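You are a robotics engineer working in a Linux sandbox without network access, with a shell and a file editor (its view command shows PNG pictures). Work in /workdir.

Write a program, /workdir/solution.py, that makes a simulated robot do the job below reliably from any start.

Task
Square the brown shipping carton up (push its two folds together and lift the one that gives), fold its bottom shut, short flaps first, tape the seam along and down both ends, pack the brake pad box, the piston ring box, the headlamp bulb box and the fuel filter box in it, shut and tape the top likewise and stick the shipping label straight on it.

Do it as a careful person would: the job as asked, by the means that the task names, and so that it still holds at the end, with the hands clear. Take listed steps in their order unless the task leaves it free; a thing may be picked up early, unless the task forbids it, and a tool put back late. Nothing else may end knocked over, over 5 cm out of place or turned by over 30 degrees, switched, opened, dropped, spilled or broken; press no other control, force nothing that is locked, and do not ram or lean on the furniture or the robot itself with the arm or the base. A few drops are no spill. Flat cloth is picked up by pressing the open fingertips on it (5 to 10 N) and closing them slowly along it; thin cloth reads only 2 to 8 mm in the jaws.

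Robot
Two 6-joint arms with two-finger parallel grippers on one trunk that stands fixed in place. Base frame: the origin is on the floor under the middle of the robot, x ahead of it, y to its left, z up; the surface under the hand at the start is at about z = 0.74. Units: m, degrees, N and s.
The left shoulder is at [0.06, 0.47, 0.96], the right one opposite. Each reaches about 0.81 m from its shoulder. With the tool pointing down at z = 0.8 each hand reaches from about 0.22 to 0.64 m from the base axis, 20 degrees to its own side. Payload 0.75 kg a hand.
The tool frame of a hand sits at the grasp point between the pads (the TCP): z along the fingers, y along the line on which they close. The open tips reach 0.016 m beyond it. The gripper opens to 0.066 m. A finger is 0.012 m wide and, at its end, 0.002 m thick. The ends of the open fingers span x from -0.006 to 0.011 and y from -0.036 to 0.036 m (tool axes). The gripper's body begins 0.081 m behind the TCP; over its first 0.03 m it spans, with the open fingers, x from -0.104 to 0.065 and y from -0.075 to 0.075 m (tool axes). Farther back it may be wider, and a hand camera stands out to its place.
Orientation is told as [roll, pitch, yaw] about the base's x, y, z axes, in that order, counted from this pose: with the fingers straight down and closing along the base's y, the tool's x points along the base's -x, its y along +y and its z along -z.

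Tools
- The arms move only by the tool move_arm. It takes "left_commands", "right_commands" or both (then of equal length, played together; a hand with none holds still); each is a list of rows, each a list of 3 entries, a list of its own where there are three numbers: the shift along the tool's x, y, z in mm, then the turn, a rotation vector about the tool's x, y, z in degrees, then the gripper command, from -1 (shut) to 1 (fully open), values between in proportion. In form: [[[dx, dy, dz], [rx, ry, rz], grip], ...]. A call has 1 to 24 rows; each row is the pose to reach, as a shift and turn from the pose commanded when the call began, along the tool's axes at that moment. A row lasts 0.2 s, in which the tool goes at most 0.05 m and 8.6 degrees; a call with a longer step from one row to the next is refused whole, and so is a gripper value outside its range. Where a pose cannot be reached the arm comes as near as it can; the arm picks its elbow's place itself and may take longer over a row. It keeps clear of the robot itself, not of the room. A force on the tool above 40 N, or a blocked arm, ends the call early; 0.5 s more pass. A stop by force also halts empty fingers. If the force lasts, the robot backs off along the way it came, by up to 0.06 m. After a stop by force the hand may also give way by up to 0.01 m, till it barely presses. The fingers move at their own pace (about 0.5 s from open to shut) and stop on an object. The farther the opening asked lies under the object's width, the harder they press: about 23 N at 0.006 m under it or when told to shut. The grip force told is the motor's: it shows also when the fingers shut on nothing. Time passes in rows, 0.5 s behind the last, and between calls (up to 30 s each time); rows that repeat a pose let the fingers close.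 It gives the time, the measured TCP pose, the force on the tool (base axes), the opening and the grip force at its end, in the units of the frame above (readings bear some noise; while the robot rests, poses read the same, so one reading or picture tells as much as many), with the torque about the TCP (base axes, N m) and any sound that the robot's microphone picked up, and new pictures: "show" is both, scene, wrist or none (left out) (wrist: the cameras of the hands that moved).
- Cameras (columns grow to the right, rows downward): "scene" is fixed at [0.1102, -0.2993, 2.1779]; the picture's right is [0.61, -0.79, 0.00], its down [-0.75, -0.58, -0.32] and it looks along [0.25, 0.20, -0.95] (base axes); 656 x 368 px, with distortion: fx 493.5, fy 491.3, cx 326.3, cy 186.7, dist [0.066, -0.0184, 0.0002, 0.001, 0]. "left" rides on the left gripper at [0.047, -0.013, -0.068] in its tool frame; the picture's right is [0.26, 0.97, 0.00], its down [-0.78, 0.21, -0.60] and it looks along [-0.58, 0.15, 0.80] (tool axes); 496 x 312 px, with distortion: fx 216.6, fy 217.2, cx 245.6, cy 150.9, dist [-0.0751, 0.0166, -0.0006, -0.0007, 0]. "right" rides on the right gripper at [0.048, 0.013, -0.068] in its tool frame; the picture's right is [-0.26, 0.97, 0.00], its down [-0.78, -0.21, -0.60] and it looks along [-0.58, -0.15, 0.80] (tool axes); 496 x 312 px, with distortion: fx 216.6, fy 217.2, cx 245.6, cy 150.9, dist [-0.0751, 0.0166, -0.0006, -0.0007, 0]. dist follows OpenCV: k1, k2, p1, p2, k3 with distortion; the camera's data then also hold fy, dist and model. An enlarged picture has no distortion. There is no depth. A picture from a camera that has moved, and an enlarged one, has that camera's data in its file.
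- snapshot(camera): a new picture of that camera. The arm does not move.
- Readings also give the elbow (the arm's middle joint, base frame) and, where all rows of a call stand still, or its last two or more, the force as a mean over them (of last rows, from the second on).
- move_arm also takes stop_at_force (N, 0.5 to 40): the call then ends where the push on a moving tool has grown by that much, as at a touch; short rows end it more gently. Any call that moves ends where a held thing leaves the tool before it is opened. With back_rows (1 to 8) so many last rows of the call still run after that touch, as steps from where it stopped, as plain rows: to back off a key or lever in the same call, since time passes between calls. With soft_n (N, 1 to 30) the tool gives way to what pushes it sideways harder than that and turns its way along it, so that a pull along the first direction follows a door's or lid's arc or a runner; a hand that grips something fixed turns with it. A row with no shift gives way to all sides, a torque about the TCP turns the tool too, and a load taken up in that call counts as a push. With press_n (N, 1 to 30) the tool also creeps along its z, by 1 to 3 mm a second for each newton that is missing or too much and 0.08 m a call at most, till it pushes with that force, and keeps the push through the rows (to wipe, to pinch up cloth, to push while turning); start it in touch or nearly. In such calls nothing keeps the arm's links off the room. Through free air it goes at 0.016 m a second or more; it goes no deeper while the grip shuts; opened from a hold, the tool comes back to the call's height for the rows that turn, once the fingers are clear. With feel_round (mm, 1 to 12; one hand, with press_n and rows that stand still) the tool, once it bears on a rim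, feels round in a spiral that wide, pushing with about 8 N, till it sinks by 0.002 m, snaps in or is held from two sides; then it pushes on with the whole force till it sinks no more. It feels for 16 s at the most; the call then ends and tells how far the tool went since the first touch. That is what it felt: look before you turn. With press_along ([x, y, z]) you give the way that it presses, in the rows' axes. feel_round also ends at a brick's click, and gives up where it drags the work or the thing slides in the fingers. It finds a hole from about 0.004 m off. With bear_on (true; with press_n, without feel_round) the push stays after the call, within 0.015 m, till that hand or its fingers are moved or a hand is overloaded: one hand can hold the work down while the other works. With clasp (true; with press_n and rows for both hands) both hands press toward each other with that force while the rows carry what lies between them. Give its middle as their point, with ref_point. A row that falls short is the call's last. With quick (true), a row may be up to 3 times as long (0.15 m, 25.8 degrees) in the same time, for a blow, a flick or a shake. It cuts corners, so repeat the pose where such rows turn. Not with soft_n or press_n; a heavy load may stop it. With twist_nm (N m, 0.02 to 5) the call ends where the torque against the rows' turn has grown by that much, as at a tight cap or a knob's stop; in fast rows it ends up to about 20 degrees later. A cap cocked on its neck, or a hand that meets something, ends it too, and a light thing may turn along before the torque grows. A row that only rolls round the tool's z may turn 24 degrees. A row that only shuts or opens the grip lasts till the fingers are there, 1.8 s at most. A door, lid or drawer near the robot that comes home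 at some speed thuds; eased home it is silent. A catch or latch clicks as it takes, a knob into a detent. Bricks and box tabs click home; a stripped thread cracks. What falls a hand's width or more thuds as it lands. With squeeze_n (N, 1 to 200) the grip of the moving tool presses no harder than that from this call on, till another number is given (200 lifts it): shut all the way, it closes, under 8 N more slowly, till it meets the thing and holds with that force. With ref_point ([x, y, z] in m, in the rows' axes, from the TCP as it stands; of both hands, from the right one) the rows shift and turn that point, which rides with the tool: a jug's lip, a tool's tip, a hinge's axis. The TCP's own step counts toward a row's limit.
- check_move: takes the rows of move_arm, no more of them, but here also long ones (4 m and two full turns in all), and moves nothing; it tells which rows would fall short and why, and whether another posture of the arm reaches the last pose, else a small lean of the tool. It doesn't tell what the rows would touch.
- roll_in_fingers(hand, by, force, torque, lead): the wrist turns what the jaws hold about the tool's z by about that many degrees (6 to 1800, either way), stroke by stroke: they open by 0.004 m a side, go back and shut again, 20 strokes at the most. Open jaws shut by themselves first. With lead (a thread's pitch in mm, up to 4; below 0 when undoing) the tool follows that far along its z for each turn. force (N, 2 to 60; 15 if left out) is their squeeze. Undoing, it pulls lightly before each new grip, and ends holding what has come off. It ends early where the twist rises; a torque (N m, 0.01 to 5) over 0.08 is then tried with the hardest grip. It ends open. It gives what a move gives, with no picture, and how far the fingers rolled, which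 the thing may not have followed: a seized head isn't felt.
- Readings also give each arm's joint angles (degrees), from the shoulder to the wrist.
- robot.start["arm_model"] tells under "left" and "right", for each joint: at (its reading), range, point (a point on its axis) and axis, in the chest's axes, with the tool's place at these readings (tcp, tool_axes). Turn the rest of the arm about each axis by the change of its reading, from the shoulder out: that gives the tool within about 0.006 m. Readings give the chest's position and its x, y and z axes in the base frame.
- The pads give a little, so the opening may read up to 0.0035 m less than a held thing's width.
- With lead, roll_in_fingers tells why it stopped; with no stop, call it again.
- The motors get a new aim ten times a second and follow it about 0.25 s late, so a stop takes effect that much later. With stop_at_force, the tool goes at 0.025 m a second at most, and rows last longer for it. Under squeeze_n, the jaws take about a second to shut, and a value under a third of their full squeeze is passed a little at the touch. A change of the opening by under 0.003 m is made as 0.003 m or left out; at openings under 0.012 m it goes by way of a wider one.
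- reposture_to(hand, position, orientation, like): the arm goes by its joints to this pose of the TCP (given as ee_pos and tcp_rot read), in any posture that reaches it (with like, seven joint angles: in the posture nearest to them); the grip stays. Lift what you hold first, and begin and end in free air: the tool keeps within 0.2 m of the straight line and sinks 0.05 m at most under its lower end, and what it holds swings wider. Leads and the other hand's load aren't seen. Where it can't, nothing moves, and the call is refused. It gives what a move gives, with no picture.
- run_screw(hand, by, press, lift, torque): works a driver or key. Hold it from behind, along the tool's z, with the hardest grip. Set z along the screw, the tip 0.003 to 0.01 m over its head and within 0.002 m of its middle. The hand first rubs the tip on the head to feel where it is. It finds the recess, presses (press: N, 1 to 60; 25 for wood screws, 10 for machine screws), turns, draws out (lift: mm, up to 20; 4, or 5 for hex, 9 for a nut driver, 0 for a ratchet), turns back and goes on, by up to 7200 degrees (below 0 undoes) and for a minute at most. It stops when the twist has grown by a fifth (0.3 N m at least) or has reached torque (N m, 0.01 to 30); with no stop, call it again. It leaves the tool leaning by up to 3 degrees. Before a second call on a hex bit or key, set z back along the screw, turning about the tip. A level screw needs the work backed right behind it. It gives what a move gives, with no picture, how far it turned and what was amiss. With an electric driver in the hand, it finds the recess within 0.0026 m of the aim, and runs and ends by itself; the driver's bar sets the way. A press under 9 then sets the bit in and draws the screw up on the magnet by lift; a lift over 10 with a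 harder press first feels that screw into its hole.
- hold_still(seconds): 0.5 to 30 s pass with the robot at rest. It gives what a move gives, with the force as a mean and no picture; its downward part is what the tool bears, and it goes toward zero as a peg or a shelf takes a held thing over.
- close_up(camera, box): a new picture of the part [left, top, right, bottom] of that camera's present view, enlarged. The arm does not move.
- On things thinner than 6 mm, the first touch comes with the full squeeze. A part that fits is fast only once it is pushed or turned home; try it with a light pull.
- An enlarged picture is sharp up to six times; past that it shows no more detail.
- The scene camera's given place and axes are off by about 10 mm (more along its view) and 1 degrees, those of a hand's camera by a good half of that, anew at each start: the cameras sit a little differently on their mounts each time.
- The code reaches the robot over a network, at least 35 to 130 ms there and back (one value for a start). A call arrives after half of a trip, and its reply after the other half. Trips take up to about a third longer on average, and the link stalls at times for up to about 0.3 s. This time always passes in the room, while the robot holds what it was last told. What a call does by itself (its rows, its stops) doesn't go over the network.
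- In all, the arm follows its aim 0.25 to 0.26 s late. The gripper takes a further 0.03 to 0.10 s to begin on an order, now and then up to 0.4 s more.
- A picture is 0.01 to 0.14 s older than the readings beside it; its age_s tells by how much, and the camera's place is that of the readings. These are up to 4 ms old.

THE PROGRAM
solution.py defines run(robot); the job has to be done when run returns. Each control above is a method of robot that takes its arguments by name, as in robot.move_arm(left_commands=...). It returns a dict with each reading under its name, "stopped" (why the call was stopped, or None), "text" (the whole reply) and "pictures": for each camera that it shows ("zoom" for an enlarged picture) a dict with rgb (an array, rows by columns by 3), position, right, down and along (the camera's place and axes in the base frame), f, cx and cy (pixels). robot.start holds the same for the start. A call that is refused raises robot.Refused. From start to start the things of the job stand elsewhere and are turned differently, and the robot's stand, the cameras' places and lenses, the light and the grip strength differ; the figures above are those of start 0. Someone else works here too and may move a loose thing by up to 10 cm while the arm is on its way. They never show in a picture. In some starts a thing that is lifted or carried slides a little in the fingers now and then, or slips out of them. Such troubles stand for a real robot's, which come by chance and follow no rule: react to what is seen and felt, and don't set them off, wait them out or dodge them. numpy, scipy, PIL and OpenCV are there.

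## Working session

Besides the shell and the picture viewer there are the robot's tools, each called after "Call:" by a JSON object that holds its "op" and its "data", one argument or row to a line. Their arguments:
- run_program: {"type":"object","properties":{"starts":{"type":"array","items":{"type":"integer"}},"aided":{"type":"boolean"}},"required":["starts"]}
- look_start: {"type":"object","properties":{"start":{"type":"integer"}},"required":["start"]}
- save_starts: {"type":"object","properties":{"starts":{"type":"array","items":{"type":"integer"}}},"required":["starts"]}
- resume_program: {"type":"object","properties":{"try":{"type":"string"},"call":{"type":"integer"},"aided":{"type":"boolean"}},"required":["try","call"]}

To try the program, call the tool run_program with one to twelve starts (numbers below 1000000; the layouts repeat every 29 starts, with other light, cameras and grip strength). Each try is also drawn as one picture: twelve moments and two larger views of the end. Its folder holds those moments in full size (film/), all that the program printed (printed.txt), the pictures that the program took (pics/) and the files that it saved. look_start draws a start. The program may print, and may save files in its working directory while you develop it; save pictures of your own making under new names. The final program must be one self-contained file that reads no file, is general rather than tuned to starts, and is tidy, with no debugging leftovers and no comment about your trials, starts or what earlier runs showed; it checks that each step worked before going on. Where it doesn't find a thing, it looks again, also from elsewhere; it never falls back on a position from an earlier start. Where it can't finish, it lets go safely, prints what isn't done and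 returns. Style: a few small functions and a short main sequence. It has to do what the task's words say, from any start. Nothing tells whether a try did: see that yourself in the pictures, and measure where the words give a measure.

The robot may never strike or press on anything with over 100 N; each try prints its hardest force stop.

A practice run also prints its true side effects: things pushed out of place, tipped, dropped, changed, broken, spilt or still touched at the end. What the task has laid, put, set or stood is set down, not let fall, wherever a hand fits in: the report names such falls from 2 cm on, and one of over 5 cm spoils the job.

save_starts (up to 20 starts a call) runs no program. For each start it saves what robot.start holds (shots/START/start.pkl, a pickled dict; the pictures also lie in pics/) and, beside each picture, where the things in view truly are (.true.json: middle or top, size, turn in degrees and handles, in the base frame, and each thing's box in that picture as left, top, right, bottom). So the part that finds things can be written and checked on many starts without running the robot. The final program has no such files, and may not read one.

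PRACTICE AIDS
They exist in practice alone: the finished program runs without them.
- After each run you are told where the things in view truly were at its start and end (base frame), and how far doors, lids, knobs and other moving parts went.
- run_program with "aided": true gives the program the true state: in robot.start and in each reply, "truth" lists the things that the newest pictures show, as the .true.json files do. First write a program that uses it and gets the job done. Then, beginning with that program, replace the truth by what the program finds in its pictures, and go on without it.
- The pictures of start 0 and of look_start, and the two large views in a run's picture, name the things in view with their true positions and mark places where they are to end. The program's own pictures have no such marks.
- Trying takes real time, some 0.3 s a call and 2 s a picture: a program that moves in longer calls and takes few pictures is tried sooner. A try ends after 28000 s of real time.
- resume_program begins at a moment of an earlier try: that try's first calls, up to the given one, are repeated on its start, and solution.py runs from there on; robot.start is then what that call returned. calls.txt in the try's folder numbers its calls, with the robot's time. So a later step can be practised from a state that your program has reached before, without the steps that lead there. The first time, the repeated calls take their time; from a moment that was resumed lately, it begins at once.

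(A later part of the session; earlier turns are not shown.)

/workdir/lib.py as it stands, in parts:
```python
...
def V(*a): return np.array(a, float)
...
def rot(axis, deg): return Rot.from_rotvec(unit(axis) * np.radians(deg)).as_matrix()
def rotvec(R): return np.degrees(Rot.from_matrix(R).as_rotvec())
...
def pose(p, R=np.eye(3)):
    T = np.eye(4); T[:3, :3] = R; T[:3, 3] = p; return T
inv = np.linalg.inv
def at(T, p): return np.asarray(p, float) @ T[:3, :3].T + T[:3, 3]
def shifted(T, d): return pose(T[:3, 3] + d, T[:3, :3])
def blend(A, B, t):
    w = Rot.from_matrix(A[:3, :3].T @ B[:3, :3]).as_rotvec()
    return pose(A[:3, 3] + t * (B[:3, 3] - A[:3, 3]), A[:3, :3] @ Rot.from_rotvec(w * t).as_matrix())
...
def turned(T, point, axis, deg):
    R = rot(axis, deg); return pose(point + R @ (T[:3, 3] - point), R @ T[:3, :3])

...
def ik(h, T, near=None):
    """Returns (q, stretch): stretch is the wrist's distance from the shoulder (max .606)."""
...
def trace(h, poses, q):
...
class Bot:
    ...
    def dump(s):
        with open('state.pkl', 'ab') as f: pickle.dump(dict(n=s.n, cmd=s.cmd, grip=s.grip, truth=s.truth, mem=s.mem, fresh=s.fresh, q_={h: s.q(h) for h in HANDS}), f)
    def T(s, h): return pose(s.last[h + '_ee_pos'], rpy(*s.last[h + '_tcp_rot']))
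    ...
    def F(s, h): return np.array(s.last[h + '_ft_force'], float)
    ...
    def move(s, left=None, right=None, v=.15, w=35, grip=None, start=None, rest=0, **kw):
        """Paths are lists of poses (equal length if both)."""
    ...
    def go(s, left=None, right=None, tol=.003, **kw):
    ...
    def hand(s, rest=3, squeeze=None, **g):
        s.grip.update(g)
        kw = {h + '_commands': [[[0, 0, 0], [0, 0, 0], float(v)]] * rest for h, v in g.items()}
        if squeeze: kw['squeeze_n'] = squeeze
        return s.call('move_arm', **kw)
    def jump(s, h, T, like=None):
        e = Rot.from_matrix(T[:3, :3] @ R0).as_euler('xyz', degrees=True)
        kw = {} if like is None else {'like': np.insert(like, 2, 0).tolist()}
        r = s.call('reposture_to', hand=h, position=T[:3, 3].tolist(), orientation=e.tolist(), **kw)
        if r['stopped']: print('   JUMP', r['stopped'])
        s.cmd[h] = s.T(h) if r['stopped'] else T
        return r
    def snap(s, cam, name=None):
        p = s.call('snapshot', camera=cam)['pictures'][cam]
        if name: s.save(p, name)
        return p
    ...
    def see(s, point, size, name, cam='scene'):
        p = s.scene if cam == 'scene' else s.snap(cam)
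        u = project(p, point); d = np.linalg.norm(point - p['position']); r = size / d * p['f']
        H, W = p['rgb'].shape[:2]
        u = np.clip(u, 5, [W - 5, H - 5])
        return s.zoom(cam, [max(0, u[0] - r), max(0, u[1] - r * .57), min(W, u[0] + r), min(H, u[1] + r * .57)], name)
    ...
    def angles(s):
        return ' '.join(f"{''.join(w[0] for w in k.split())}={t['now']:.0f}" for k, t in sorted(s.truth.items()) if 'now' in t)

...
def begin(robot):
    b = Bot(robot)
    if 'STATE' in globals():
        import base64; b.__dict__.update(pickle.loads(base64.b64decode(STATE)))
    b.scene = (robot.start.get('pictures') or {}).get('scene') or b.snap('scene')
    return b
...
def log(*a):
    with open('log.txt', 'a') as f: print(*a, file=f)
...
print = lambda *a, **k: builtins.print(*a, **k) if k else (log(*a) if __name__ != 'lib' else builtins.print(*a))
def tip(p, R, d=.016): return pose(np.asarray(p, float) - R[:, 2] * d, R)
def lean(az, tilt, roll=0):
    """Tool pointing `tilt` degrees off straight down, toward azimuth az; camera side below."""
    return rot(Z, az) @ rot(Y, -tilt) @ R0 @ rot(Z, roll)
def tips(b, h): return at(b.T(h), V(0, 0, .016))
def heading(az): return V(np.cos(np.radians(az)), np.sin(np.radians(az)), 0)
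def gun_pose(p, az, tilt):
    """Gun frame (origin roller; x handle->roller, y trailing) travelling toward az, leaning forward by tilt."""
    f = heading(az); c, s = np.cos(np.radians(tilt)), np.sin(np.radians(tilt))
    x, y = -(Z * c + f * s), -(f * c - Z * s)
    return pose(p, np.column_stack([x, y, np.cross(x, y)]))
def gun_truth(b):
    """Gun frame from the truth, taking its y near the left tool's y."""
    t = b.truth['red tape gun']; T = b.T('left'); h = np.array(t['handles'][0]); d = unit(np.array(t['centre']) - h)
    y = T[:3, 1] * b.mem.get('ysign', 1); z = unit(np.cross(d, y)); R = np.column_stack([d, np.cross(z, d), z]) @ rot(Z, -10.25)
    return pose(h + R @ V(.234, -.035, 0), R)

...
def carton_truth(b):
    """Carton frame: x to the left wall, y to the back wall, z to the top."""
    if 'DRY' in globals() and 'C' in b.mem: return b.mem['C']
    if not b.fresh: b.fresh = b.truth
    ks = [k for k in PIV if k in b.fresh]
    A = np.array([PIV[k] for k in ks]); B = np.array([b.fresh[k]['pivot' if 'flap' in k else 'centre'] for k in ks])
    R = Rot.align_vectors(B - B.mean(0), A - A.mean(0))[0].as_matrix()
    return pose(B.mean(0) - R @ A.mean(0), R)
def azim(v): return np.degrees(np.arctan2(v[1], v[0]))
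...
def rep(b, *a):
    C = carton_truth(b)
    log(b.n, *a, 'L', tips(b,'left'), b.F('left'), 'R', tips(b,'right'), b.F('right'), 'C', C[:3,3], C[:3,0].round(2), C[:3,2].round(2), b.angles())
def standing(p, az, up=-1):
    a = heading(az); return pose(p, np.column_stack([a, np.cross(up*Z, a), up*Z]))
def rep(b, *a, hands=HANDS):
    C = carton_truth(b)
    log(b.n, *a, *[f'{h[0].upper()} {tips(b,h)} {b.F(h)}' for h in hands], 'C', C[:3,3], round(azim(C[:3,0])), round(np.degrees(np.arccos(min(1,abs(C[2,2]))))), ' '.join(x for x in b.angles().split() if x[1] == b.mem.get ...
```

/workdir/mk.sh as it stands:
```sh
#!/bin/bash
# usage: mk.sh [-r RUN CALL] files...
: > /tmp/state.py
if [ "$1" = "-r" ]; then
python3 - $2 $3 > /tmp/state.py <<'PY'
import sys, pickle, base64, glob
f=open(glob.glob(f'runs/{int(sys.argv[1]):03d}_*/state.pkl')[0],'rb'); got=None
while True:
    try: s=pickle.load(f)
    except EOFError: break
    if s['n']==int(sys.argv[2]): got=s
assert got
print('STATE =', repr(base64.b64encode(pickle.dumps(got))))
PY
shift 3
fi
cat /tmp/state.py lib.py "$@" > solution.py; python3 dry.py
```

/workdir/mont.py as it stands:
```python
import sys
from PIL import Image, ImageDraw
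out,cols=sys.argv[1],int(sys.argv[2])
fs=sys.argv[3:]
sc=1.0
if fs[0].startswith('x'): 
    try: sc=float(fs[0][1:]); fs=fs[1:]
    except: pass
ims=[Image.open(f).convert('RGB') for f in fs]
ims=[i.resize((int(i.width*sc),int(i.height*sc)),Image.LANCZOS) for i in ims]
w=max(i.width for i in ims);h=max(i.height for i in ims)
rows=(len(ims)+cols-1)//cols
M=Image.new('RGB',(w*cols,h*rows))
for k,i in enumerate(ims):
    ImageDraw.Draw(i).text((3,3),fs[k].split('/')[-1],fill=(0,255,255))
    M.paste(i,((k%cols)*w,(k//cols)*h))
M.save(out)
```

Call:
{"op": "resume_program", "data": {
  "try": "029_start0",
  "call": 150,
  "aided": true
}}

```text
start 0: the program crashed; ended at 348 s after 16 calls; force stops 0; side effects: spares carton back bottom is still touched; tape gun is still touched; picture: runs/030_start0/film.png
truly, at the start (base frame, m): brake pad box middle [0.385, -0.308, 0.764], turned -11.0 degrees; brown shipping carton inside top [0.425, 0.125, 0.828], turned -90.0 degrees; piston ring box middle [0.372, -0.407, 0.76], turned -4.0 degrees; headlamp bulb box middle [0.534, -0.327, 0.769], turned -6.0 degrees; fuel filter box middle [0.521, -0.426, 0.768], turned -9.0 degrees; shipping label middle [0.555, 0.522, 0.824], turned -90.0 degrees; brown shipping carton left bottom flap middle [0.38, 0.16, 0.749], turned to 0.0 degrees (shut 90.0, open 0.0); brown shipping carton front bottom flap middle [0.376, 0.125, 0.742], turned to 0.0 degrees (shut 90.0, open 0.0); brown shipping carton left wall middle [0.47, 0.16, 0.749], turned to 2.0 degrees (shut 90.0, open 0.0); brown shipping carton back bottom flap middle [0.376, -0.045, 0.752], turned to 0.0 degrees (shut 90.0, open 0.0); brown shipping carton back wall middle [0.47, -0.045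, 0.752], turned to 178.0 degrees (shut 90.0, open 0.0); brown shipping carton left top flap middle [0.56, 0.16, 0.749], turned to 0.0 degrees (shut 90.0, open 0.0); brown shipping carton front top flap middle [0.564, 0.125, 0.742], turned to 0.0 degrees (shut 90.0, open 0.0); brown shipping carton back top flap middle [0.564, -0.045, 0.752], turned to 0.0 degrees (shut 90.0, open 0.0); spares board middle [0.463, -0.368, 0.75], turned -97.0 degrees; red tape gun middle [0.494, 0.375, 0.778], turned 0.0 degrees
truly, at the end (base frame, m): brown shipping carton middle [0.388, 0.114, 0.876], turned -138.0 degrees; brake pad box middle [0.385, -0.308, 0.764], turned -11.0 degrees; brown shipping carton inside top [0.446, 0.05, 0.921], turned -138.0 degrees; piston ring box middle [0.372, -0.407, 0.76], turned -4.0 degrees; headlamp bulb box middle [0.534, -0.327, 0.769], turned -6.0 degrees; fuel filter box middle [0.521, -0.426, 0.768], turned -9.0 degrees; shipping label middle [0.555, 0.522, 0.824], turned -90.0 degrees; brown shipping carton left bottom flap middle [0.508, 0.104, 0.923], turned to 90.0 degrees (shut 90.0, open 0.0); brown shipping carton back bottom flap middle [0.481, 0.022, 0.927], turned to 90.3 degrees (shut 90.0, open 0.0); red tape gun middle [0.487, 0.375, 0.924], turned -2.0 degrees; brown shipping carton back wall middle [0.51, -0.01, 0.876], turned to 87.9 degrees (shut 90.0, open 0.0); brown shipping carton front bottom flap middle [0.411, 0.088, 0.953], turned to 53.3 degrees (shut 90.0, open 0.0); brown shipping carton right bottom flap middle [0.39, 0.0, 0.923], turned to 90.0 degrees (shut 90.0, open 0.0); brown shipping carton right wall middle [0.359, -0.03, 0.876], turned to 92.1 degrees (shut 90.0, open 0.0); tape board middle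 [0.495, 0.44, 0.75], turned -90.0 degrees; brown shipping carton right top flap middle [0.359, -0.03, 0.787], turned to 0.1 degrees (shut 90.0, open 0.0)
truly, parts that move: brown shipping carton left bottom flap turns from 90 (shut) to 0 (open) degrees: 0 at the start, 0 to 90.1 on the way, 90 at the end; brown shipping carton front bottom flap turns from 90 (shut) to 0 (open) degrees: 0 at the start, 0 to 90.3 on the way, 53.3 at the end; brown shipping carton left wall turns from 90 (shut) to 0 (open) degrees: 2 at the start, 2 to 92.1 on the way, 92.1 at the end; brown shipping carton back bottom flap turns from 90 (shut) to 0 (open) degrees: 0 at the start, 0 to 90.3 on the way, 90.3 at the end; brown shipping carton back wall turns from 90 (shut) to 0 (open) degrees: 178 at the start, 87.9 to 178 on the way, 87.9 at the end; brown shipping carton left top flap turns from 90 (shut) to 0 (open) degrees: 0 at the start, 0 to 0 on the way, 0 at the end; brown shipping carton front top flap turns from 90 (shut) to 0 (open) degrees: 0 at the start, 0 to 0 on the way, 0 at the end; brown shipping carton back top flap turns from 90 (shut) to 0 (open) degrees: 0 at the start, 0 to 0 on the way, 0 at the end
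Traceback (most recent call last):
  File "solution.py", line 255, in run
    b.jump('left',g,like=ik('left',g,V(60,2,122,170,34,6))[0]); b.snap('scene'); grep(b,'hang')
    ~~~~~~^^^^^^^^^^^^^^^^^^^^^^^^^^^^^^^^^^^^^^^^^^^^^^^^^^^^
  File "solution.py", line 145, in jump
    r = s.call('reposture_to', hand=h, position=T[:3, 3].tolist(), orientation=e.tolist(), **kw)
  File "solution.py", line 84, in call
    return s.note(getattr(s.robot, name)(**kw))
                  ~~~~~~~~~~~~~~~~~~~~~~^^^^^^
Refused: it found no way there; nothing moved
```

```bash
cd /workdir && cat runs/030_start0/log.txt
```

```text
159 held L [0.41  0.082 0.933] [ 1.3  0.7 12. ] R [0.524 0.064 0.942] [ 6.   5.2 15.5] C [0.456 0.045 0.876] 43 0 bbf=90 fbf=90 lbf=90 lw=92 rbf=90
160 left off L [0.371 0.119 0.988] [ 4.8 -4.4  0.2] R [0.524 0.064 0.942] [ 5.4  4.8 16. ] C [0.449 0.052 0.876] 43 0 bbf=90 fbf=53 lbf=90 lw=92 rbf=90
[[-0.787 -0.03   0.616 -0.195]
 [-0.024  1.     0.018  0.035]
 [-0.616 -0.    -0.787 -0.004]
 [ 0.     0.     0.     1.   ]]
```

```bash
cd /workdir && cat > k2.py <<'E'
from lib import *
for name,roll in (('camera at handle end',0),('block at handle end',180)):
  print(name)
  for hx,hy,yaw in ((.4,.358,0),(.323,.195,0),(.361,.411,-3),(.445,.24,0),(.437,.406,5)):
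    out=[]
    for tilt in (0,20,35):
        G=pose(V(hx,hy,.778),rot(Z,yaw)); T=G@pose(V(.047,0,0),lean(0,tilt,roll))
        q,D=ik('left',T); out.append(f'{q.round().astype(int)} {D:.2f}')
    print('  pick',hx,hy,*out)
  H=pose(V(-.187,.035,0),lean(0,37,roll))
  for cx,cy,az in ((.41,.06,30),(.45,.0,40),(.40,-.03,30)):
    c=V(cx,cy,.876); a=heading(az)
    P=[gun_pose(c+a*s+Z*z,az,t)@H for s,z,t in ((-.136,0,-10),(-.136,.065,0),(-.05,.065,10),(.05,.065,25),(.136,.065,45),(.136,0,45),(.15,0,0))]
    for near in (V(0,0,0,0,-30,0),V(0,0,0,170,30,0),V(0,0,0,0,-30,170),V(0,0,0,0,-30,-170)):
        q=ik('left',P[0],near)[0]; Q,bad=trace('left',P,q)
        print('  ',cx,cy,az,[tuple(int(x) for x in r[3:].round()) for r in Q[[0,1,3,4,6]]],bad[:60])
        if roll: break
E
python3 k2.py
```

```text
camera at handle end
  pick 0.4 0.358 [ 16  28 108   0  44  16] 0.40 [ 19  22 124 -24  16  41] 0.34 [ 22  22 133  57 -15 -37] 0.29
  pick 0.323 0.195 [ 42  30 105   0  45  42] 0.41 [ 49  26 117 -33  28  77] 0.37 [ 55  26 124 -75  29 123] 0.34
  pick 0.361 0.411 [ 10  22 120   0  38   7] 0.35 [ 12  17 135 -19   9  27] 0.29 [ 13  18 145  20 -18 -10] 0.24
  pick 0.445 0.24 [28 41 83  0 56 28] 0.49 [ 32  34 101 -21  30  49] 0.43 [ 36  32 111 -70  21  99] 0.39
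  pick 0.437 0.406 [  8  32 101   0  47  13] 0.43 [ 10  25 118 -17  18  31] 0.36 [ 13  25 128  58 -12 -43] 0.32
   0.41 0.06 30 [(138, -32, 42), (165, -37, 19), (230, -59, -35), (242, -88, -14), (220, -38, -53)]  limit2:[ 50.   3.  88. 203. -39. -17.] limit3:[ 26.  17.  7
   0.41 0.06 30 [(138, -32, 42), (165, -37, 19), (230, -59, -35), (242, -88, -14), (220, -38, -53)]  limit2:[ 50.   3.  88. 203. -39. -17.] limit3:[ 26.  17.  7
   0.41 0.06 30 [(138, -32, 42), (165, -37, 19), (230, -59, -35), (242, -88, -14), (220, -38, -53)]  limit2:[ 50.   3.  88. 203. -39. -17.] limit3:[ 26.  17.  7
   0.41 0.06 30 [(-42, 32, -138), (-15, 37, -161), (-130, -59, -35), (-118, -88, -14), (-140, -38, -53)]  jump2:[  71.    3.   88.  -15.   37. -161.]>[  50.    3.   
   0.45 0.0 40 [(141, -46, 39), (158, -50, 28), (219, -50, -18), (238, -73, -15), (201, -33, -26)]  limit2:[ 54.  19.  66. 184. -41.   8.] limit3:[ 32.  23.  6
   0.45 0.0 40 [(141, -46, 39), (158, -50, 28), (219, -50, -18), (238, -73, -15), (201, -33, -26)]  limit2:[ 54.  19.  66. 184. -41.   8.] limit3:[ 32.  23.  6
   0.45 0.0 40 [(141, -46, 39), (158, -50, 28), (219, -50, -18), (238, -73, -15), (201, -33, -26)]  limit2:[ 54.  19.  66. 184. -41.   8.] limit3:[ 32.  23.  6
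   0.45 0.0 40 [(-39, 46, -141), (-22, 50, -152), (39, 50, -198), (58, 73, -195), (21, 33, -206)]  limit3:[  32.   23.   62.   39.   50. -198.] limit4:[  14. 
   0.4 -0.03 30 [(142, -40, 37), (162, -45, 23), (222, -55, -23), (238, -81, -10), (207, -36, -35)]  limit2:[ 58.  17.  69. 191. -41.  -2.] limit3:[ 37.  26.  5
   0.4 -0.03 30 [(142, -40, 37), (162, -45, 23), (222, -55, -23), (238, -81, -10), (207, -36, -35)]  limit2:[ 58.  17.  69. 191. -41.  -2.] limit3:[ 37.  26.  5
   0.4 -0.03 30 [(142, -40, 37), (162, -45, 23), (222, -55, -23), (238, -81, -10), (207, -36, -35)]  limit2:[ 58.  17.  69. 191. -41.  -2.] limit3:[ 37.  26.  5
   0.4 -0.03 30 [(-38, 40, -143), (-18, 45, -157), (42, 55, -203), (58, 81, -190), (27, 36, -215)]  limit2:[  58.   17.   69.   11.   41. -182.] limit3:[  37. 
block at handle end
  pick 0.4 0.358 [  16   28  108    0   44 -164] 0.40 [  19   22  124  -24   16 -139] 0.34 [  22   22  133 -123   15  -37] 0.29
  pick 0.323 0.195 [  42   30  105    0   45 -138] 0.41 [  49   26  117  -33   28 -103] 0.37 [ 55  26 124 -75  29 -57] 0.34
  pick 0.361 0.411 [  10   22  120    0   38 -173] 0.35 [  12   17  135  -19    9 -153] 0.29 [  13   18  145 -160   18  -10] 0.24
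  pick 0.445 0.24 [  28   41   83    0   56 -152] 0.49 [  32   34  101  -21   30 -131] 0.43 [ 36  32 111 -70  21 -81] 0.39
  pick 0.437 0.406 [   8   32  101    0   47 -167] 0.43 [  10   25  118  -17   18 -149] 0.36 [  13   25  128 -122   12  -43] 0.32
   0.41 0.06 30 [(-42, 32, 42), (-15, 37, 19), (50, 59, -35), (62, 88, -14), (40, 38, -53)]  jump2:[ 71.   3.  88. -15.  37.  19.]>[ 50.   3.  88.  23. 
   0.45 0.0 40 [(-39, 46, 39), (-22, 50, 28), (39, 50, -18), (58, 73, -15), (21, 33, -26)]  jump3:[54. 19. 66.  4. 41.  8.]>[ 32.  23.  62.  39.  50. -
   0.4 -0.03 30 [(-38, 40, 37), (-18, 45, 23), (42, 55, -23), (58, 81, -10), (27, 36, -35)]  reach4:0.621 jump6:[ 20.  56.  27.  61.  74. -22.]>[ 40.  2
```

```bash
cd /workdir && cat >> lib.py <<'E'
def grep(b,*a):
    G=gun_truth(b); C=carton_truth(b); S=standing(C[:3,3],azim(C[:3,0]),1); H=inv(b.T('left'))@G
    log(b.n,*a,'roller',at(inv(S),G[:3,3]),'z',(S[:3,:3].T@G[:3,2]).round(2),'F',(S[:3,:3].T@b.F('left')).round(1),'inhand',rotvec(b.mem['H'][:3,:3]@H[:3,:3]).round(0),'R',at(inv(S),tips(b,'right')),b.F('right')[2],'C',C[:3,3],round(azim(C[:3,0])),' '.join(x for x in b.angles().split() if x[:3] in('bbf','fbf')),[k for k in b.fresh if 'tape' in k and k not in ('tape board','red tape gun')] or '')
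E
cat > e12.py <<'E'
def run(robot):
    b = begin(robot); b.mem['C']=standing(V(.449,.052,.876),43); b.snap('scene'); b.mem['ysign']=-1
    C=carton_truth(b); c=C[:3,3]; az=azim(C[:3,0]); a=heading(az); n=np.cross(Z,a)
    P=lambda al,r=.06: tip(c+n*.087+Z*.051+r*(-n*np.sin(np.radians(al))+Z*np.cos(np.radians(al))),lean(az-90,30))
    b.move(left=[P(x) for x in (40,55,70,85,100)],v=.08)
    R=lean(az+58,52)
    b.move(right=shifted(b.cmd['right'],Z*.018),v=.05,show='scene'); rep(b,'light')
    b.hand(right=1)
    goal=c+a*.045+Z*.068
    b.move(right=tip(goal,R),v=.05)
    for k in range(2):
        d=goal-tips(b,'right'); b.move(right=shifted(b.cmd['right'],d*V(1,1,.5)),v=.05,show='scene'); rep(b,'slid',goal)
    b.move(right=shifted(b.cmd['right'],-Z*.016),v=.03,show='scene'); rep(b,'held')
    b.move(left=shifted(b.cmd['left'],Z*.08+n*.05),show='both'); rep(b,'left off')
    b.see(c,.22,'h')
    G=pose(V(.634,.323,.778)); T=pose(V(.447,.358,.776),lean(0,10,180))
    b.hand(left=1,rest=1)
    U=shifted(T,V(0,0,.13)); b.jump('left',U,like=ik('left',U)[0])
    b.go(left=T, v=.08); b.hand(left=-1, rest=5)
    b.move(left=[shifted(b.cmd['left'],V(0,0,.1)),pose(V(.447,.358,1.0),lean(0,0,180))], v=.1, show='scene')
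    b.mem['H']=H=pose(V(-.187,.035,0),lean(0,37,180)) if 'DRY' in globals() else inv(gun_truth(b))@b.T('left'); log(H)
    g=gun_pose(V(.33,.25,.88),az,-5)@H
    b.move(left=[turned(shifted(b.cmd['left'],V(-.04,0,.05)),b.cmd['left'][:3,3],Z,60),g],show='scene'); grep(b,'hang',b.q('left'))
    P=gun_pose(c-a*.165+Z*.01,az,-5)
    b.move(left=[shifted(P,n*.15-a*.02+Z*.02)@H,P@H],show='scene'); grep(b,'near')
    for k in range(2):
        if 'DRY' in globals(): break
        b.move(left=shifted(b.cmd['left'],P[:3,3]-gun_truth(b)[:3,3]),show='scene'); grep(b,'near')
    b.see(P[:3,3]+Z*.05,.2,'a')
    b.dump()
E
./mk.sh -r 30 160 e12.py
```

```text
   PLAN 165 right  reach3:0.602 reach4:0.605 reach5:0.607
   PLAN 166 right  reach0:0.607 reach1:0.607
   PLAN 167 right  reach0:0.607 reach1:0.607
   PLAN 168 right  reach0:0.607 reach1:0.606 reach2:0.605 reach3:0.604
 dry done
```

```bash
cd /workdir && sed -i 's/lean(az+58,52)/lean(az+52,54)/; s/goal=c+a\*.045/goal=c+a*.04/' e12.py && ./mk.sh -r 30 160 e12.py
```

```text
 dry done
```

Call:
{"op": "resume_program", "data": {
  "try": "030_start0",
  "call": 160,
  "aided": true
}}

```text
start 0: the program ran to its end; ended at 369 s after 20 calls; force stops 0; side effects: spares carton back bottom is still touched; spares carton front bottom is still touched; tape gun is still touched; picture: runs/031_start0/film.png
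truly, at the start (base frame, m): brake pad box middle [0.385, -0.308, 0.764], turned -11.0 degrees; brown shipping carton inside top [0.425, 0.125, 0.828], turned -90.0 degrees; piston ring box middle [0.372, -0.407, 0.76], turned -4.0 degrees; headlamp bulb box middle [0.534, -0.327, 0.769], turned -6.0 degrees; fuel filter box middle [0.521, -0.426, 0.768], turned -9.0 degrees; shipping label middle [0.555, 0.522, 0.824], turned -90.0 degrees; brown shipping carton left bottom flap middle [0.38, 0.16, 0.749], turned to 0.0 degrees (shut 90.0, open 0.0); brown shipping carton front bottom flap middle [0.376, 0.125, 0.742], turned to 0.0 degrees (shut 90.0, open 0.0); brown shipping carton left wall middle [0.47, 0.16, 0.749], turned to 2.0 degrees (shut 90.0, open 0.0); brown shipping carton back bottom flap middle [0.376, -0.045, 0.752], turned to 0.0 degrees (shut 90.0, open 0.0); brown shipping carton back wall middle [0.47, -0.045, 0.752], turned to 178.0 degrees (shut 90.0, open 0.0); brown shipping carton left top flap middle [0.56, 0.16, 0.749], turned to 0.0 degrees (shut 90.0, open 0.0); brown shipping carton front top flap middle [0.564, 0.125, 0.742], turned to 0.0 degrees (shut 90.0, open 0.0); brown shipping carton back top flap middle [0.564, -0.045, 0.752], turned to 0.0 degrees (shut 90.0, open 0.0); spares board middle [0.463, -0.368, 0.75], turned -97.0 degrees; red tape gun middle [0.494, 0.375, 0.778], turned 0.0 degrees
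truly, at the end (base frame, m): brown shipping carton middle [0.388, 0.113, 0.876], turned -137.0 degrees; brake pad box middle [0.385, -0.308, 0.764], turned -11.0 degrees; brown shipping carton inside top [0.447, 0.049, 0.921], turned -137.0 degrees; piston ring box middle [0.372, -0.407, 0.76], turned -4.0 degrees; headlamp bulb box middle [0.534, -0.327, 0.769], turned -6.0 degrees; fuel filter box middle [0.521, -0.426, 0.768], turned -9.0 degrees; shipping label middle [0.555, 0.522, 0.824], turned -90.0 degrees; brown shipping carton left bottom flap middle [0.508, 0.103, 0.923], turned to 90.0 degrees (shut 90.0, open 0.0); brown shipping carton back bottom flap middle [0.481, 0.021, 0.927], turned to 90.3 degrees (shut 90.0, open 0.0); brown shipping carton front bottom flap middle [0.418, 0.081, 0.927], turned to 90.3 degrees (shut 90.0, open 0.0); red tape gun middle [0.282, -0.11, 1.02], turned 56.0 degrees; brown shipping carton right bottom flap middle [0.39, -0.001, 0.923], turned to 90.0 degrees (shut 90.0, open 0.0); brown shipping carton back wall middle [0.51, -0.011, 0.876], turned to 87.9 degrees (shut 90.0, open 0.0); brown shipping carton right wall middle [0.36, -0.031, 0.876], turned to 92.1 degrees (shut 90.0, open 0.0); brown shipping carton back top flap middle [0.511, -0.012, 0.783], turned to -2.0 degrees (shut 90.0, open 0.0); brown shipping carton right top flap middle [0.36, -0.031, 0.787], turned to 0.1 degrees (shut 90.0, open 0.0)
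truly, parts that move: brown shipping carton left bottom flap turns from 90 (shut) to 0 (open) degrees: 0 at the start, 0 to 90 on the way, 90 at the end; brown shipping carton front bottom flap turns from 90 (shut) to 0 (open) degrees: 0 at the start, 0 to 90.3 on the way, 90.3 at the end; brown shipping carton left wall turns from 90 (shut) to 0 (open) degrees: 2 at the start, 2 to 2 on the way, 2 at the end; brown shipping carton back bottom flap turns from 90 (shut) to 0 (open) degrees: 0 at the start, 0 to 90.3 on the way, 90.3 at the end; brown shipping carton back wall turns from 90 (shut) to 0 (open) degrees: 178 at the start, 87.9 to 178 on the way, 87.9 at the end; brown shipping carton left top flap turns from 90 (shut) to 0 (open) degrees: 0 at the start, 0 to 0 on the way, 0 at the end; brown shipping carton front top flap turns from 90 (shut) to 0 (open) degrees: 0 at the start, -12 to 0 on the way, -12 at the end; brown shipping carton back top flap turns from 90 (shut) to 0 (open) degrees: 0 at the start, -2 to 0 on the way, -2 at the end
```

```bash
cd /workdir && cat runs/031_start0/log.txt; python3 mont.py v/a.png 2 runs/031_start0/h.png runs/031_start0/a.png
```

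```text
163 light L [0.431 0.068 0.932] [-0.8  0.2 18.2] R [0.521 0.061 0.941] [-9.7 -6.1  4.2] C [0.461 0.039 0.875] 43 0 bbf=90 fbf=90 lbf=90 lw=92 rbf=90
166 slid [0.478 0.08  0.944] L [0.431 0.068 0.932] [-1.1  0.7 18.4] R [0.479 0.079 0.941] [8.4 7.2 7.4] C [0.461 0.038 0.875] 43 0 bbf=90 fbf=90 lbf=90 lw=92 rbf=90
167 slid [0.478 0.08  0.944] L [0.431 0.068 0.932] [-1.4  1.1 17.6] R [0.479 0.079 0.941] [9.6 7.8 7.3] C [0.461 0.038 0.875] 43 0 bbf=90 fbf=90 lbf=90 lw=92 rbf=90
168 held L [0.431 0.068 0.932] [-1.7  1.1 17.3] R [0.479 0.081 0.941] [ 6.3  4.2 12.6] C [0.461 0.038 0.875] 43 0 bbf=90 fbf=90 lbf=90 lw=92 rbf=90
169 left off L [0.395 0.108 0.983] [ 4.2 -4.1 -1.1] R [0.476 0.083 0.942] [ 8.6  5.9 12.8] C [0.449 0.052 0.876] 43 0 bbf=90 fbf=90 lbf=90 lw=92 rbf=90
[[ 0.655  0.031  0.755 -0.195]
 [ 0.02  -1.     0.024  0.036]
 [ 0.755  0.    -0.656 -0.01 ]
 [ 0.     0.     0.     1.   ]]
176 hang [ 50.5 -23.8 122.3  -6.9  43.2   5.7] roller [ 0.048  0.233 -0.007] z [0.01 1.   0.03] F [-0.6 -5.4 -1.9] inhand [-0.  0. -1.] R [0.041 0.004 0.066] 12.2 C [0.449 0.052 0.876] 43 bbf=90 fbf=90 
177 near roller [-0.162  0.008 -0.009] z [0.   1.   0.03] F [ 5.4 10.3 -7.9] inhand [-0.  0.  0.] R [0.041 0.005 0.067] 11.1 C [0.449 0.052 0.876] 43 bbf=90 fbf=90 
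178 near roller [-0.166  0.001  0.01 ] z [0.   1.   0.03] F [ 6.5 11.8 -9.4] inhand [-0.  0.  0.] R [0.041 0.005 0.066] 12.5 C [0.449 0.052 0.876] 43 bbf=90 fbf=90 
179 near roller [-0.165  0.002  0.01 ] z [0.   1.   0.04] F [ 0.5  0.9 -3. ] inhand [ 0. -0. -0.] R [0.041 0.005 0.066] 11.7 C [0.449 0.052 0.876] 43 bbf=90 fbf=90 
```

View /workdir/v/a.png

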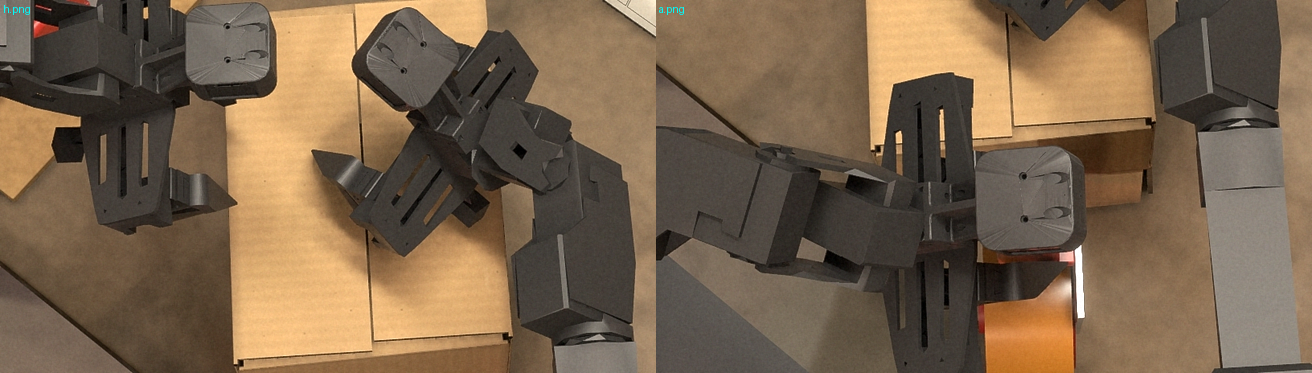

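```bash
cd /workdir && tail -2 runs/031_start0/calls.txt; cat > e13.py <<'E'
def run(robot):
    b = begin(robot); H=b.mem['H']; a=heading(43); n=np.cross(Z,a)
    def by(s=0,z=0,t=0,name=None,v=.04):
        C=shifted(b.cmd['left'],a*s+Z*z)
        b.move(left=[turned(blend(b.cmd['left'],C,u),(blend(b.cmd['left'],C,u)@inv(H))[:3,3],n,t*u) for u in (.25,.5,.75,1)], v=v, w=15, show='scene'); grep(b,s,z,t)
        if name: b.see(gun_truth(b)[:3,3],.1,name)
    by(.025); by(.015); by(.012,name='a')
    by(0,.025); by(0,.025,name='b'); by(0,.012,t=5); by(.015,-.005); by(.015,-.005,name='c'); by(.015,0)
    b.move(right=shifted(b.cmd['right'],Z*.04-n*.03),show='both'); grep(b,'right off')
    b.see(V(.38,-.01,.93),.12,'d')
    b.dump()
E
./mk.sh -r 31 180 e13.py
```

```text
179 368.7 s move_arm
180 368.8 s close_up
 dry done
```

Call:
{"op": "resume_program", "data": {
  "try": "031_start0",
  "call": 180,
  "aided": true
}}

```text
start 0: the program ran to its end; ended at 384 s after 15 calls; force stops 0; side effects: tape gun is still touched; picture: runs/032_start0/film.png
truly, at the start (base frame, m): brake pad box middle [0.385, -0.308, 0.764], turned -11.0 degrees; brown shipping carton inside top [0.425, 0.125, 0.828], turned -90.0 degrees; piston ring box middle [0.372, -0.407, 0.76], turned -4.0 degrees; headlamp bulb box middle [0.534, -0.327, 0.769], turned -6.0 degrees; fuel filter box middle [0.521, -0.426, 0.768], turned -9.0 degrees; shipping label middle [0.555, 0.522, 0.824], turned -90.0 degrees; brown shipping carton left bottom flap middle [0.38, 0.16, 0.749], turned to 0.0 degrees (shut 90.0, open 0.0); brown shipping carton front bottom flap middle [0.376, 0.125, 0.742], turned to 0.0 degrees (shut 90.0, open 0.0); brown shipping carton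 left wall middle [0.47, 0.16, 0.749], turned to 2.0 degrees (shut 90.0, open 0.0); brown shipping carton back bottom flap middle [0.376, -0.045, 0.752], turned to 0.0 degrees (shut 90.0, open 0.0); brown shipping carton back wall middle [0.47, -0.045, 0.752], turned to 178.0 degrees (shut 90.0, open 0.0); brown shipping carton left top flap middle [0.56, 0.16, 0.749], turned to 0.0 degrees (shut 90.0, open 0.0); brown shipping carton front top flap middle [0.564, 0.125, 0.742], turned to 0.0 degrees (shut 90.0, open 0.0); brown shipping carton back top flap middle [0.564, -0.045, 0.752], turned to 0.0 degrees (shut 90.0, open 0.0); spares board middle [0.463, -0.368, 0.75], turned -97.0 degrees; red tape gun middle [0.494, 0.375, 0.778], turned 0.0 degrees
truly, at the end (base frame, m): brown shipping carton middle [0.389, 0.113, 0.876], turned -137.0 degrees; brake pad box middle [0.385, -0.308, 0.764], turned -11.0 degrees; brown shipping carton inside top [0.447, 0.049, 0.921], turned -137.0 degrees; piston ring box middle [0.372, -0.407, 0.76], turned -4.0 degrees; headlamp bulb box middle [0.534, -0.327, 0.769], turned -6.0 degrees; fuel filter box middle [0.521, -0.426, 0.768], turned -9.0 degrees; shipping label middle [0.555, 0.522, 0.824], turned -90.0 degrees; brown shipping carton back bottom flap middle [0.482, 0.021, 0.927], turned to 90.3 degrees (shut 90.0, open 0.0); brown shipping carton left bottom flap middle [0.509, 0.103, 0.923], turned to 90.0 degrees (shut 90.0, open 0.0); red tape gun middle [0.362, -0.043, 1.082], turned 90.0 degrees; brown shipping carton front bottom flap middle [0.418, 0.081, 0.927], turned to 90.3 degrees (shut 90.0, open 0.0); brown shipping carton back wall middle [0.511, -0.011, 0.876], turned to 87.9 degrees (shut 90.0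, open 0.0); brown shipping carton right bottom flap middle [0.391, -0.001, 0.923], turned to 90.0 degrees (shut 90.0, open 0.0); brown shipping carton right wall middle [0.36, -0.032, 0.876], turned to 92.1 degrees (shut 90.0, open 0.0); brown shipping carton back top flap middle [0.512, -0.012, 0.783], turned to -1.6 degrees (shut 90.0, open 0.0); brown shipping carton right top flap middle [0.36, -0.031, 0.787], turned to 0.1 degrees (shut 90.0, open 0.0)
truly, parts that move: brown shipping carton left bottom flap turns from 90 (shut) to 0 (open) degrees: 0 at the start, 0 to 90 on the way, 90 at the end; brown shipping carton front bottom flap turns from 90 (shut) to 0 (open) degrees: 0 at the start, 0 to 90.3 on the way, 90.3 at the end; brown shipping carton left wall turns from 90 (shut) to 0 (open) degrees: 2 at the start, 2 to 2 on the way, 2 at the end; brown shipping carton back bottom flap turns from 90 (shut) to 0 (open) degrees: 0 at the start, 0 to 90.3 on the way, 90.3 at the end; brown shipping carton back wall turns from 90 (shut) to 0 (open) degrees: 178 at the start, 87.9 to 178 on the way, 87.9 at the end; brown shipping carton left top flap turns from 90 (shut) to 0 (open) degrees: 0 at the start, 0 to 0 on the way, 0 at the end; brown shipping carton front top flap turns from 90 (shut) to 0 (open) degrees: 0 at the start, 0 to 0.2 on the way, 0.2 at the end; brown shipping carton back top flap turns from 90 (shut) to 0 (open) degrees: 0 at the start, -2 to 0 on the way, -1.6 at the end
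```

```bash
cd /workdir && cat runs/032_start0/log.txt; python3 mont.py v/a.png 2 runs/032_start0/{a,b,c,d}.png
```

```text
182 0.025 0 0 roller [-0.141  0.004 -0.005] z [0.   1.   0.06] F [ -7.7 -15.6   0.3] inhand [-0.  0. -0.] R [0.041 0.005 0.066] 12.2 C [0.449 0.052 0.876] 43 bbf=90 fbf=90 
183 0.015 0 0 roller [-0.136  0.005 -0.006] z [0.   1.   0.06] F [ -6.9 -14.   -0.9] inhand [-0.  0. -0.] R [0.041 0.005 0.066] 12.2 C [0.449 0.052 0.876] 43 bbf=90 fbf=90 
184 0.012 0 0 roller [-0.137  0.006 -0.006] z [-0.    1.    0.06] F [ -8.5 -14.1  -0.8] inhand [-0.  0.  0.] R [0.041 0.005 0.066] 12.2 C [0.449 0.052 0.876] 43 bbf=90 fbf=90 
186 0 0.025 0 roller [-0.135  0.008  0.029] z [-0.    1.    0.05] F [ 1.3  9.2 -9.5] inhand [ 0. -0.  0.] R [0.041 0.005 0.066] 12.2 C [0.449 0.051 0.876] 43 bbf=90 fbf=90 
187 0 0.025 0 roller [-0.127  0.003  0.062] z [0.01 1.   0.03] F [ 3.3 12.5 -8.8] inhand [ 0. -0.  0.] R [0.041 0.005 0.066] 11.9 C [0.449 0.051 0.876] 43 bbf=90 fbf=90 
   NOTE 189 heard: rip
189 0 0.012 5 roller [-0.12  -0.     0.065] z [0.01 1.   0.05] F [-0.3  2.6 -8.6] inhand [-0.  0. -0.] R [0.041 0.005 0.066] 13.1 C [0.45  0.051 0.876] 43 bbf=90 fbf=90 
190 0.015 -0.005 0 roller [-0.118  0.     0.065] z [0.02 1.   0.04] F [ -7.2 -13.8   6.8] inhand [ 0. -0.  1.] R [0.04  0.005 0.066] 11.3 C [0.45  0.051 0.876] 43 bbf=90 fbf=90 
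   NOTE 191 heard: rip
191 0.015 -0.005 0 roller [-0.091 -0.003  0.065] z [0.01 1.   0.03] F [ -3.5 -11.1   9. ] inhand [ 0. -0.  0.] R [0.04  0.005 0.066] 11.2 C [0.45  0.051 0.876] 43 bbf=90 fbf=90 
   NOTE 193 heard: rip
193 0.015 0 0 roller [-0.077 -0.004  0.065] z [0.01 1.   0.03] F [ -4.4 -11.8   9. ] inhand [ 0. -0.  0.] R [0.04  0.005 0.066] 10.6 C [0.45  0.051 0.876] 43 bbf=90 fbf=90 
194 right off roller [-0.076 -0.007  0.065] z [0.01 1.   0.02] F [-2.1 -6.8  3.2] inhand [-0.  0.  0.] R [ 0.035 -0.025  0.08 ] -1.7 C [0.45  0.051 0.876] 43 bbf=90 fbf=90 
```

View /workdir/v/a.png

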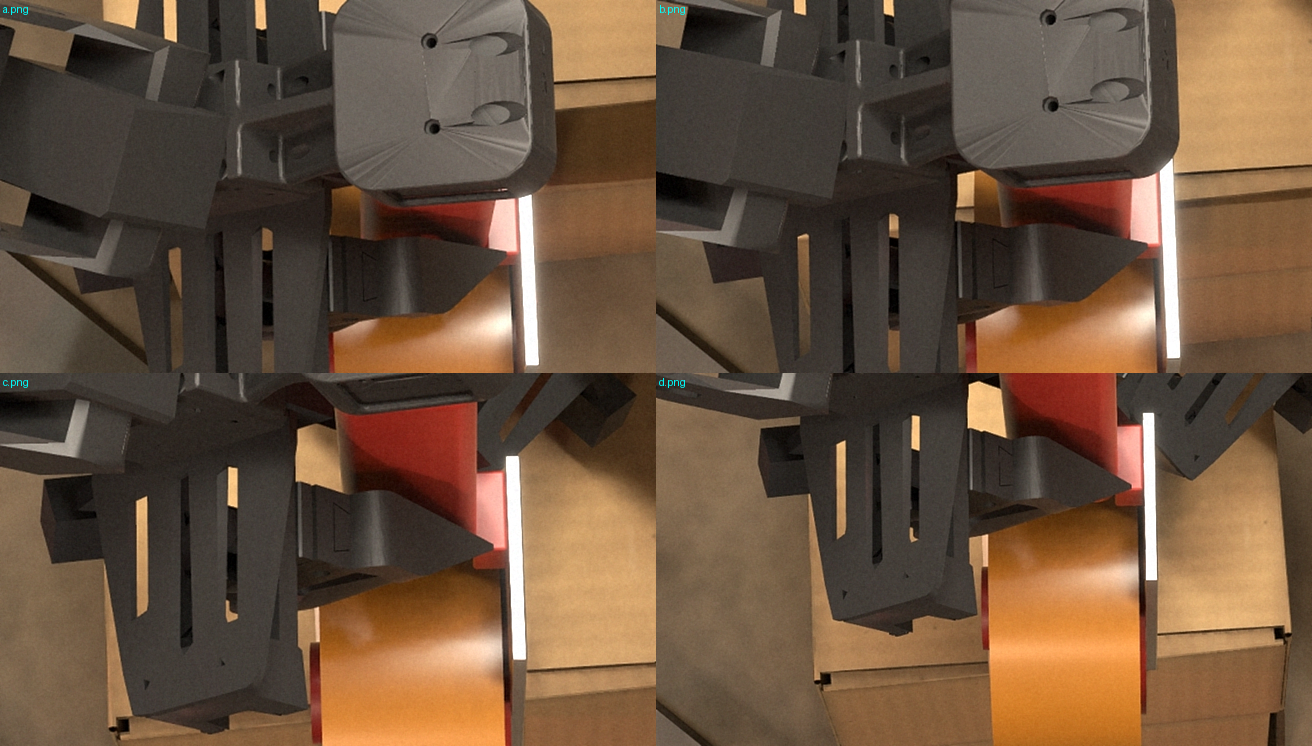

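```bash
cd /workdir
cat >> lib.py <<'E'
def gun_by(b,az,s=0,z=0,t=0,y=0,v=.04):
    H=b.mem['H']; a=heading(az); n=np.cross(Z,a); C=shifted(b.cmd['left'],a*s+Z*z+n*y)
    b.move(left=[turned(blend(b.cmd['left'],C,u),(blend(b.cmd['left'],C,u)@inv(H))[:3,3],n,t*u) for u in (.25,.5,.75,1)], v=v, w=15, show='scene'); grep(b,s,z,t)
E
cat > e13.py <<'E'
def run(robot):
    b = begin(robot); a=heading(43); n=np.cross(Z,a); c=V(.45,.051,.876)
    by=lambda *x,**k: gun_by(b,43,*x,**k)
    look=lambda name,s=0: b.see(gun_truth(b)[:3,3]-a*s,.1,name,'right')
    b.move(right=tip(c-n*.125-a*.02+Z*.07,lean(100,35))); look('a',.02)
    by(.04,0,10); by(.04,0,10); look('b',.03)
    by(.04,0,10); by(.04,0,10); by(.04,0,5); look('c',.03)
    b.snap('right','d')
    b.dump()
E
./mk.sh -r 32 195 e13.py
```

```text
   PLAN 204 left  reach9:0.603 reach10:0.605 reach11:0.607 reach12:0.609
   PLAN 205 left  reach0:0.609 reach1:0.612 reach2:0.615 reach3:0.618 reach4:0.621 reach5:0.625 reach6:0.628 reach7:0.631 reach8:0.634
 dry done
```

Call:
{"op": "resume_program", "data": {
  "try": "032_start0",
  "call": 195,
  "aided": true
}}

```text
start 0: the program ran to its end; ended at 399 s after 14 calls; force stops 0; side effects: spares carton back bottom is still touched; tape gun is still touched; picture: runs/033_start0/film.png
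truly, at the start (base frame, m): brake pad box middle [0.385, -0.308, 0.764], turned -11.0 degrees; brown shipping carton inside top [0.425, 0.125, 0.828], turned -90.0 degrees; piston ring box middle [0.372, -0.407, 0.76], turned -4.0 degrees; headlamp bulb box middle [0.534, -0.327, 0.769], turned -6.0 degrees; fuel filter box middle [0.521, -0.426, 0.768], turned -9.0 degrees; shipping label middle [0.555, 0.522, 0.824], turned -90.0 degrees; brown shipping carton left bottom flap middle [0.38, 0.16, 0.749], turned to 0.0 degrees (shut 90.0, open 0.0); brown shipping carton front bottom flap middle [0.376, 0.125, 0.742], turned to 0.0 degrees (shut 90.0, open 0.0); brown shipping carton left wall middle [0.47, 0.16, 0.749], turned to 2.0 degrees (shut 90.0, open 0.0); brown shipping carton back bottom flap middle [0.376, -0.045, 0.752], turned to 0.0 degrees (shut 90.0, open 0.0); brown shipping carton back wall middle [0.47, -0.045, 0.752], turned to 178.0 degrees (shut 90.0, open 0.0); brown shipping carton left top flap middle [0.56, 0.16, 0.749], turned to 0.0 degrees (shut 90.0, open 0.0); brown shipping carton front top flap middle [0.564, 0.125, 0.742], turned to 0.0 degrees (shut 90.0, open 0.0); brown shipping carton back top flap middle [0.564, -0.045, 0.752], turned to 0.0 degrees (shut 90.0, open 0.0); spares board middle [0.463, -0.368, 0.75], turned -97.0 degrees; red tape gun middle [0.494, 0.375, 0.778], turned 0.0 degrees
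truly, at the end (base frame, m): brown shipping carton middle [0.443, 0.085, 0.878], turned -155.0 degrees; brake pad box middle [0.385, -0.308, 0.764], turned -11.0 degrees; brown shipping carton inside top [0.48, 0.006, 0.921], turned -155.0 degrees; piston ring box middle [0.372, -0.407, 0.76], turned -4.0 degrees; headlamp bulb box middle [0.534, -0.327, 0.769], turned -6.0 degrees; fuel filter box middle [0.521, -0.426, 0.768], turned -9.0 degrees; shipping label middle [0.555, 0.522, 0.824], turned -90.0 degrees; brown shipping carton back bottom flap middle [0.504, -0.031, 0.927], turned to 90.2 degrees (shut 90.0, open 0.0); brown shipping carton back wall middle [0.522, -0.07, 0.876], turned to 87.9 degrees (shut 90.0, open 0.0); red tape gun middle [0.555, 0.142, 1.084], turned -138.0 degrees; brown shipping carton left bottom flap middle [0.555, 0.038, 0.924], turned to 89.9 degrees (shut 90.0, open 0.0); brown shipping carton right bottom flap middle [0.411, -0.025, 0.924], turned to 89.9 degrees (shut 90.0, open 0.0); brown shipping carton front bottom flap middle [0.462, 0.045, 0.928], turned to 90.2 degrees (shut 90.0, open 0.0); brown shipping carton right wall middle [0.372, -0.044, 0.877], turned to 92.1 degrees (shut 90.0, open 0.0); brown shipping carton back top flap middle [0.519, -0.064, 0.782], turned to 7.0 degrees (shut 90.0, open 0.0); brown shipping carton left top flap middle [0.593, 0.059, 0.787], turned to 0.0 degrees (shut 90.0, open 0.0)
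truly, parts that move: brown shipping carton left bottom flap turns from 90 (shut) to 0 (open) degrees: 0 at the start, 0 to 90 on the way, 89.9 at the end; brown shipping carton front bottom flap turns from 90 (shut) to 0 (open) degrees: 0 at the start, 0 to 90.3 on the way, 90.2 at the end; brown shipping carton left wall turns from 90 (shut) to 0 (open) degrees: 2 at the start, 2 to 2 on the way, 2 at the end; brown shipping carton back bottom flap turns from 90 (shut) to 0 (open) degrees: 0 at the start, 0 to 90.3 on the way, 90.2 at the end; brown shipping carton back wall turns from 90 (shut) to 0 (open) degrees: 178 at the start, 87.9 to 178 on the way, 87.9 at the end; brown shipping carton left top flap turns from 90 (shut) to 0 (open) degrees: 0 at the start, 0 to 0 on the way, 0 at the end; brown shipping carton front top flap turns from 90 (shut) to 0 (open) degrees: 0 at the start, 0 to 0 on the way, 0 at the end; brown shipping carton back top flap turns from 90 (shut) to 0 (open) degrees: 0 at the start, -1.6 to 10.1 on the way, 7 at the end
```

```bash
cd /workdir && cat runs/033_start0/log.txt; python3 mont.py v/a.png 2 runs/033_start0/{a,b,c,d}.png
```

```text
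200 0.04 0 10 roller [-0.04   0.043  0.065] z [-0.3   0.95  0.03] F [  2.7 -11.3   7.9] inhand [-0.  0. -0.] R [ 0.007 -0.061  0.062] 2.0 C [0.485 0.004 0.876] 25 bbf=90 fbf=90 
   NOTE 201 heard: snap
201 0.04 0 10 roller [0.001 0.059 0.066] z [-0.3   0.95  0.03] F [-5.8  9.6 -7.9] inhand [ 0. -0. -0.] R [ 0.007 -0.062  0.062] 2.1 C [0.484 0.005 0.877] 26 bbf=90 fbf=90 
204 0.04 0 10 roller [0.04  0.069 0.065] z [-0.31  0.95  0.03] F [-8.1  9.1 -8.2] inhand [-0.  0.  0.] R [ 0.007 -0.063  0.063] 1.3 C [0.483 0.007 0.876] 26 bbf=90 fbf=90 
   PLAN 205 left  reach9:0.603 reach10:0.605 reach11:0.607 reach12:0.609
205 0.04 0 10 roller [0.075 0.08  0.066] z [-0.3   0.95  0.03] F [-2.5  1.7 -3.1] inhand [ 0. -0.  0.] R [ 0.007 -0.064  0.062] 4.3 C [0.483 0.007 0.877] 26 bbf=90 fbf=90 
   PLAN 206 left  reach0:0.609 reach1:0.612 reach2:0.615 reach3:0.618 reach4:0.621 reach5:0.625 reach6:0.628 reach7:0.631 reach8:0.634
206 0.04 0 5 roller [0.076 0.079 0.065] z [-0.3   0.95  0.03] F [-2.8  1.5 -2.2] inhand [-0.  0.  0.] R [ 0.007 -0.064  0.062] 2.1 C [0.483 0.007 0.877] 26 bbf=90 fbf=90 
```

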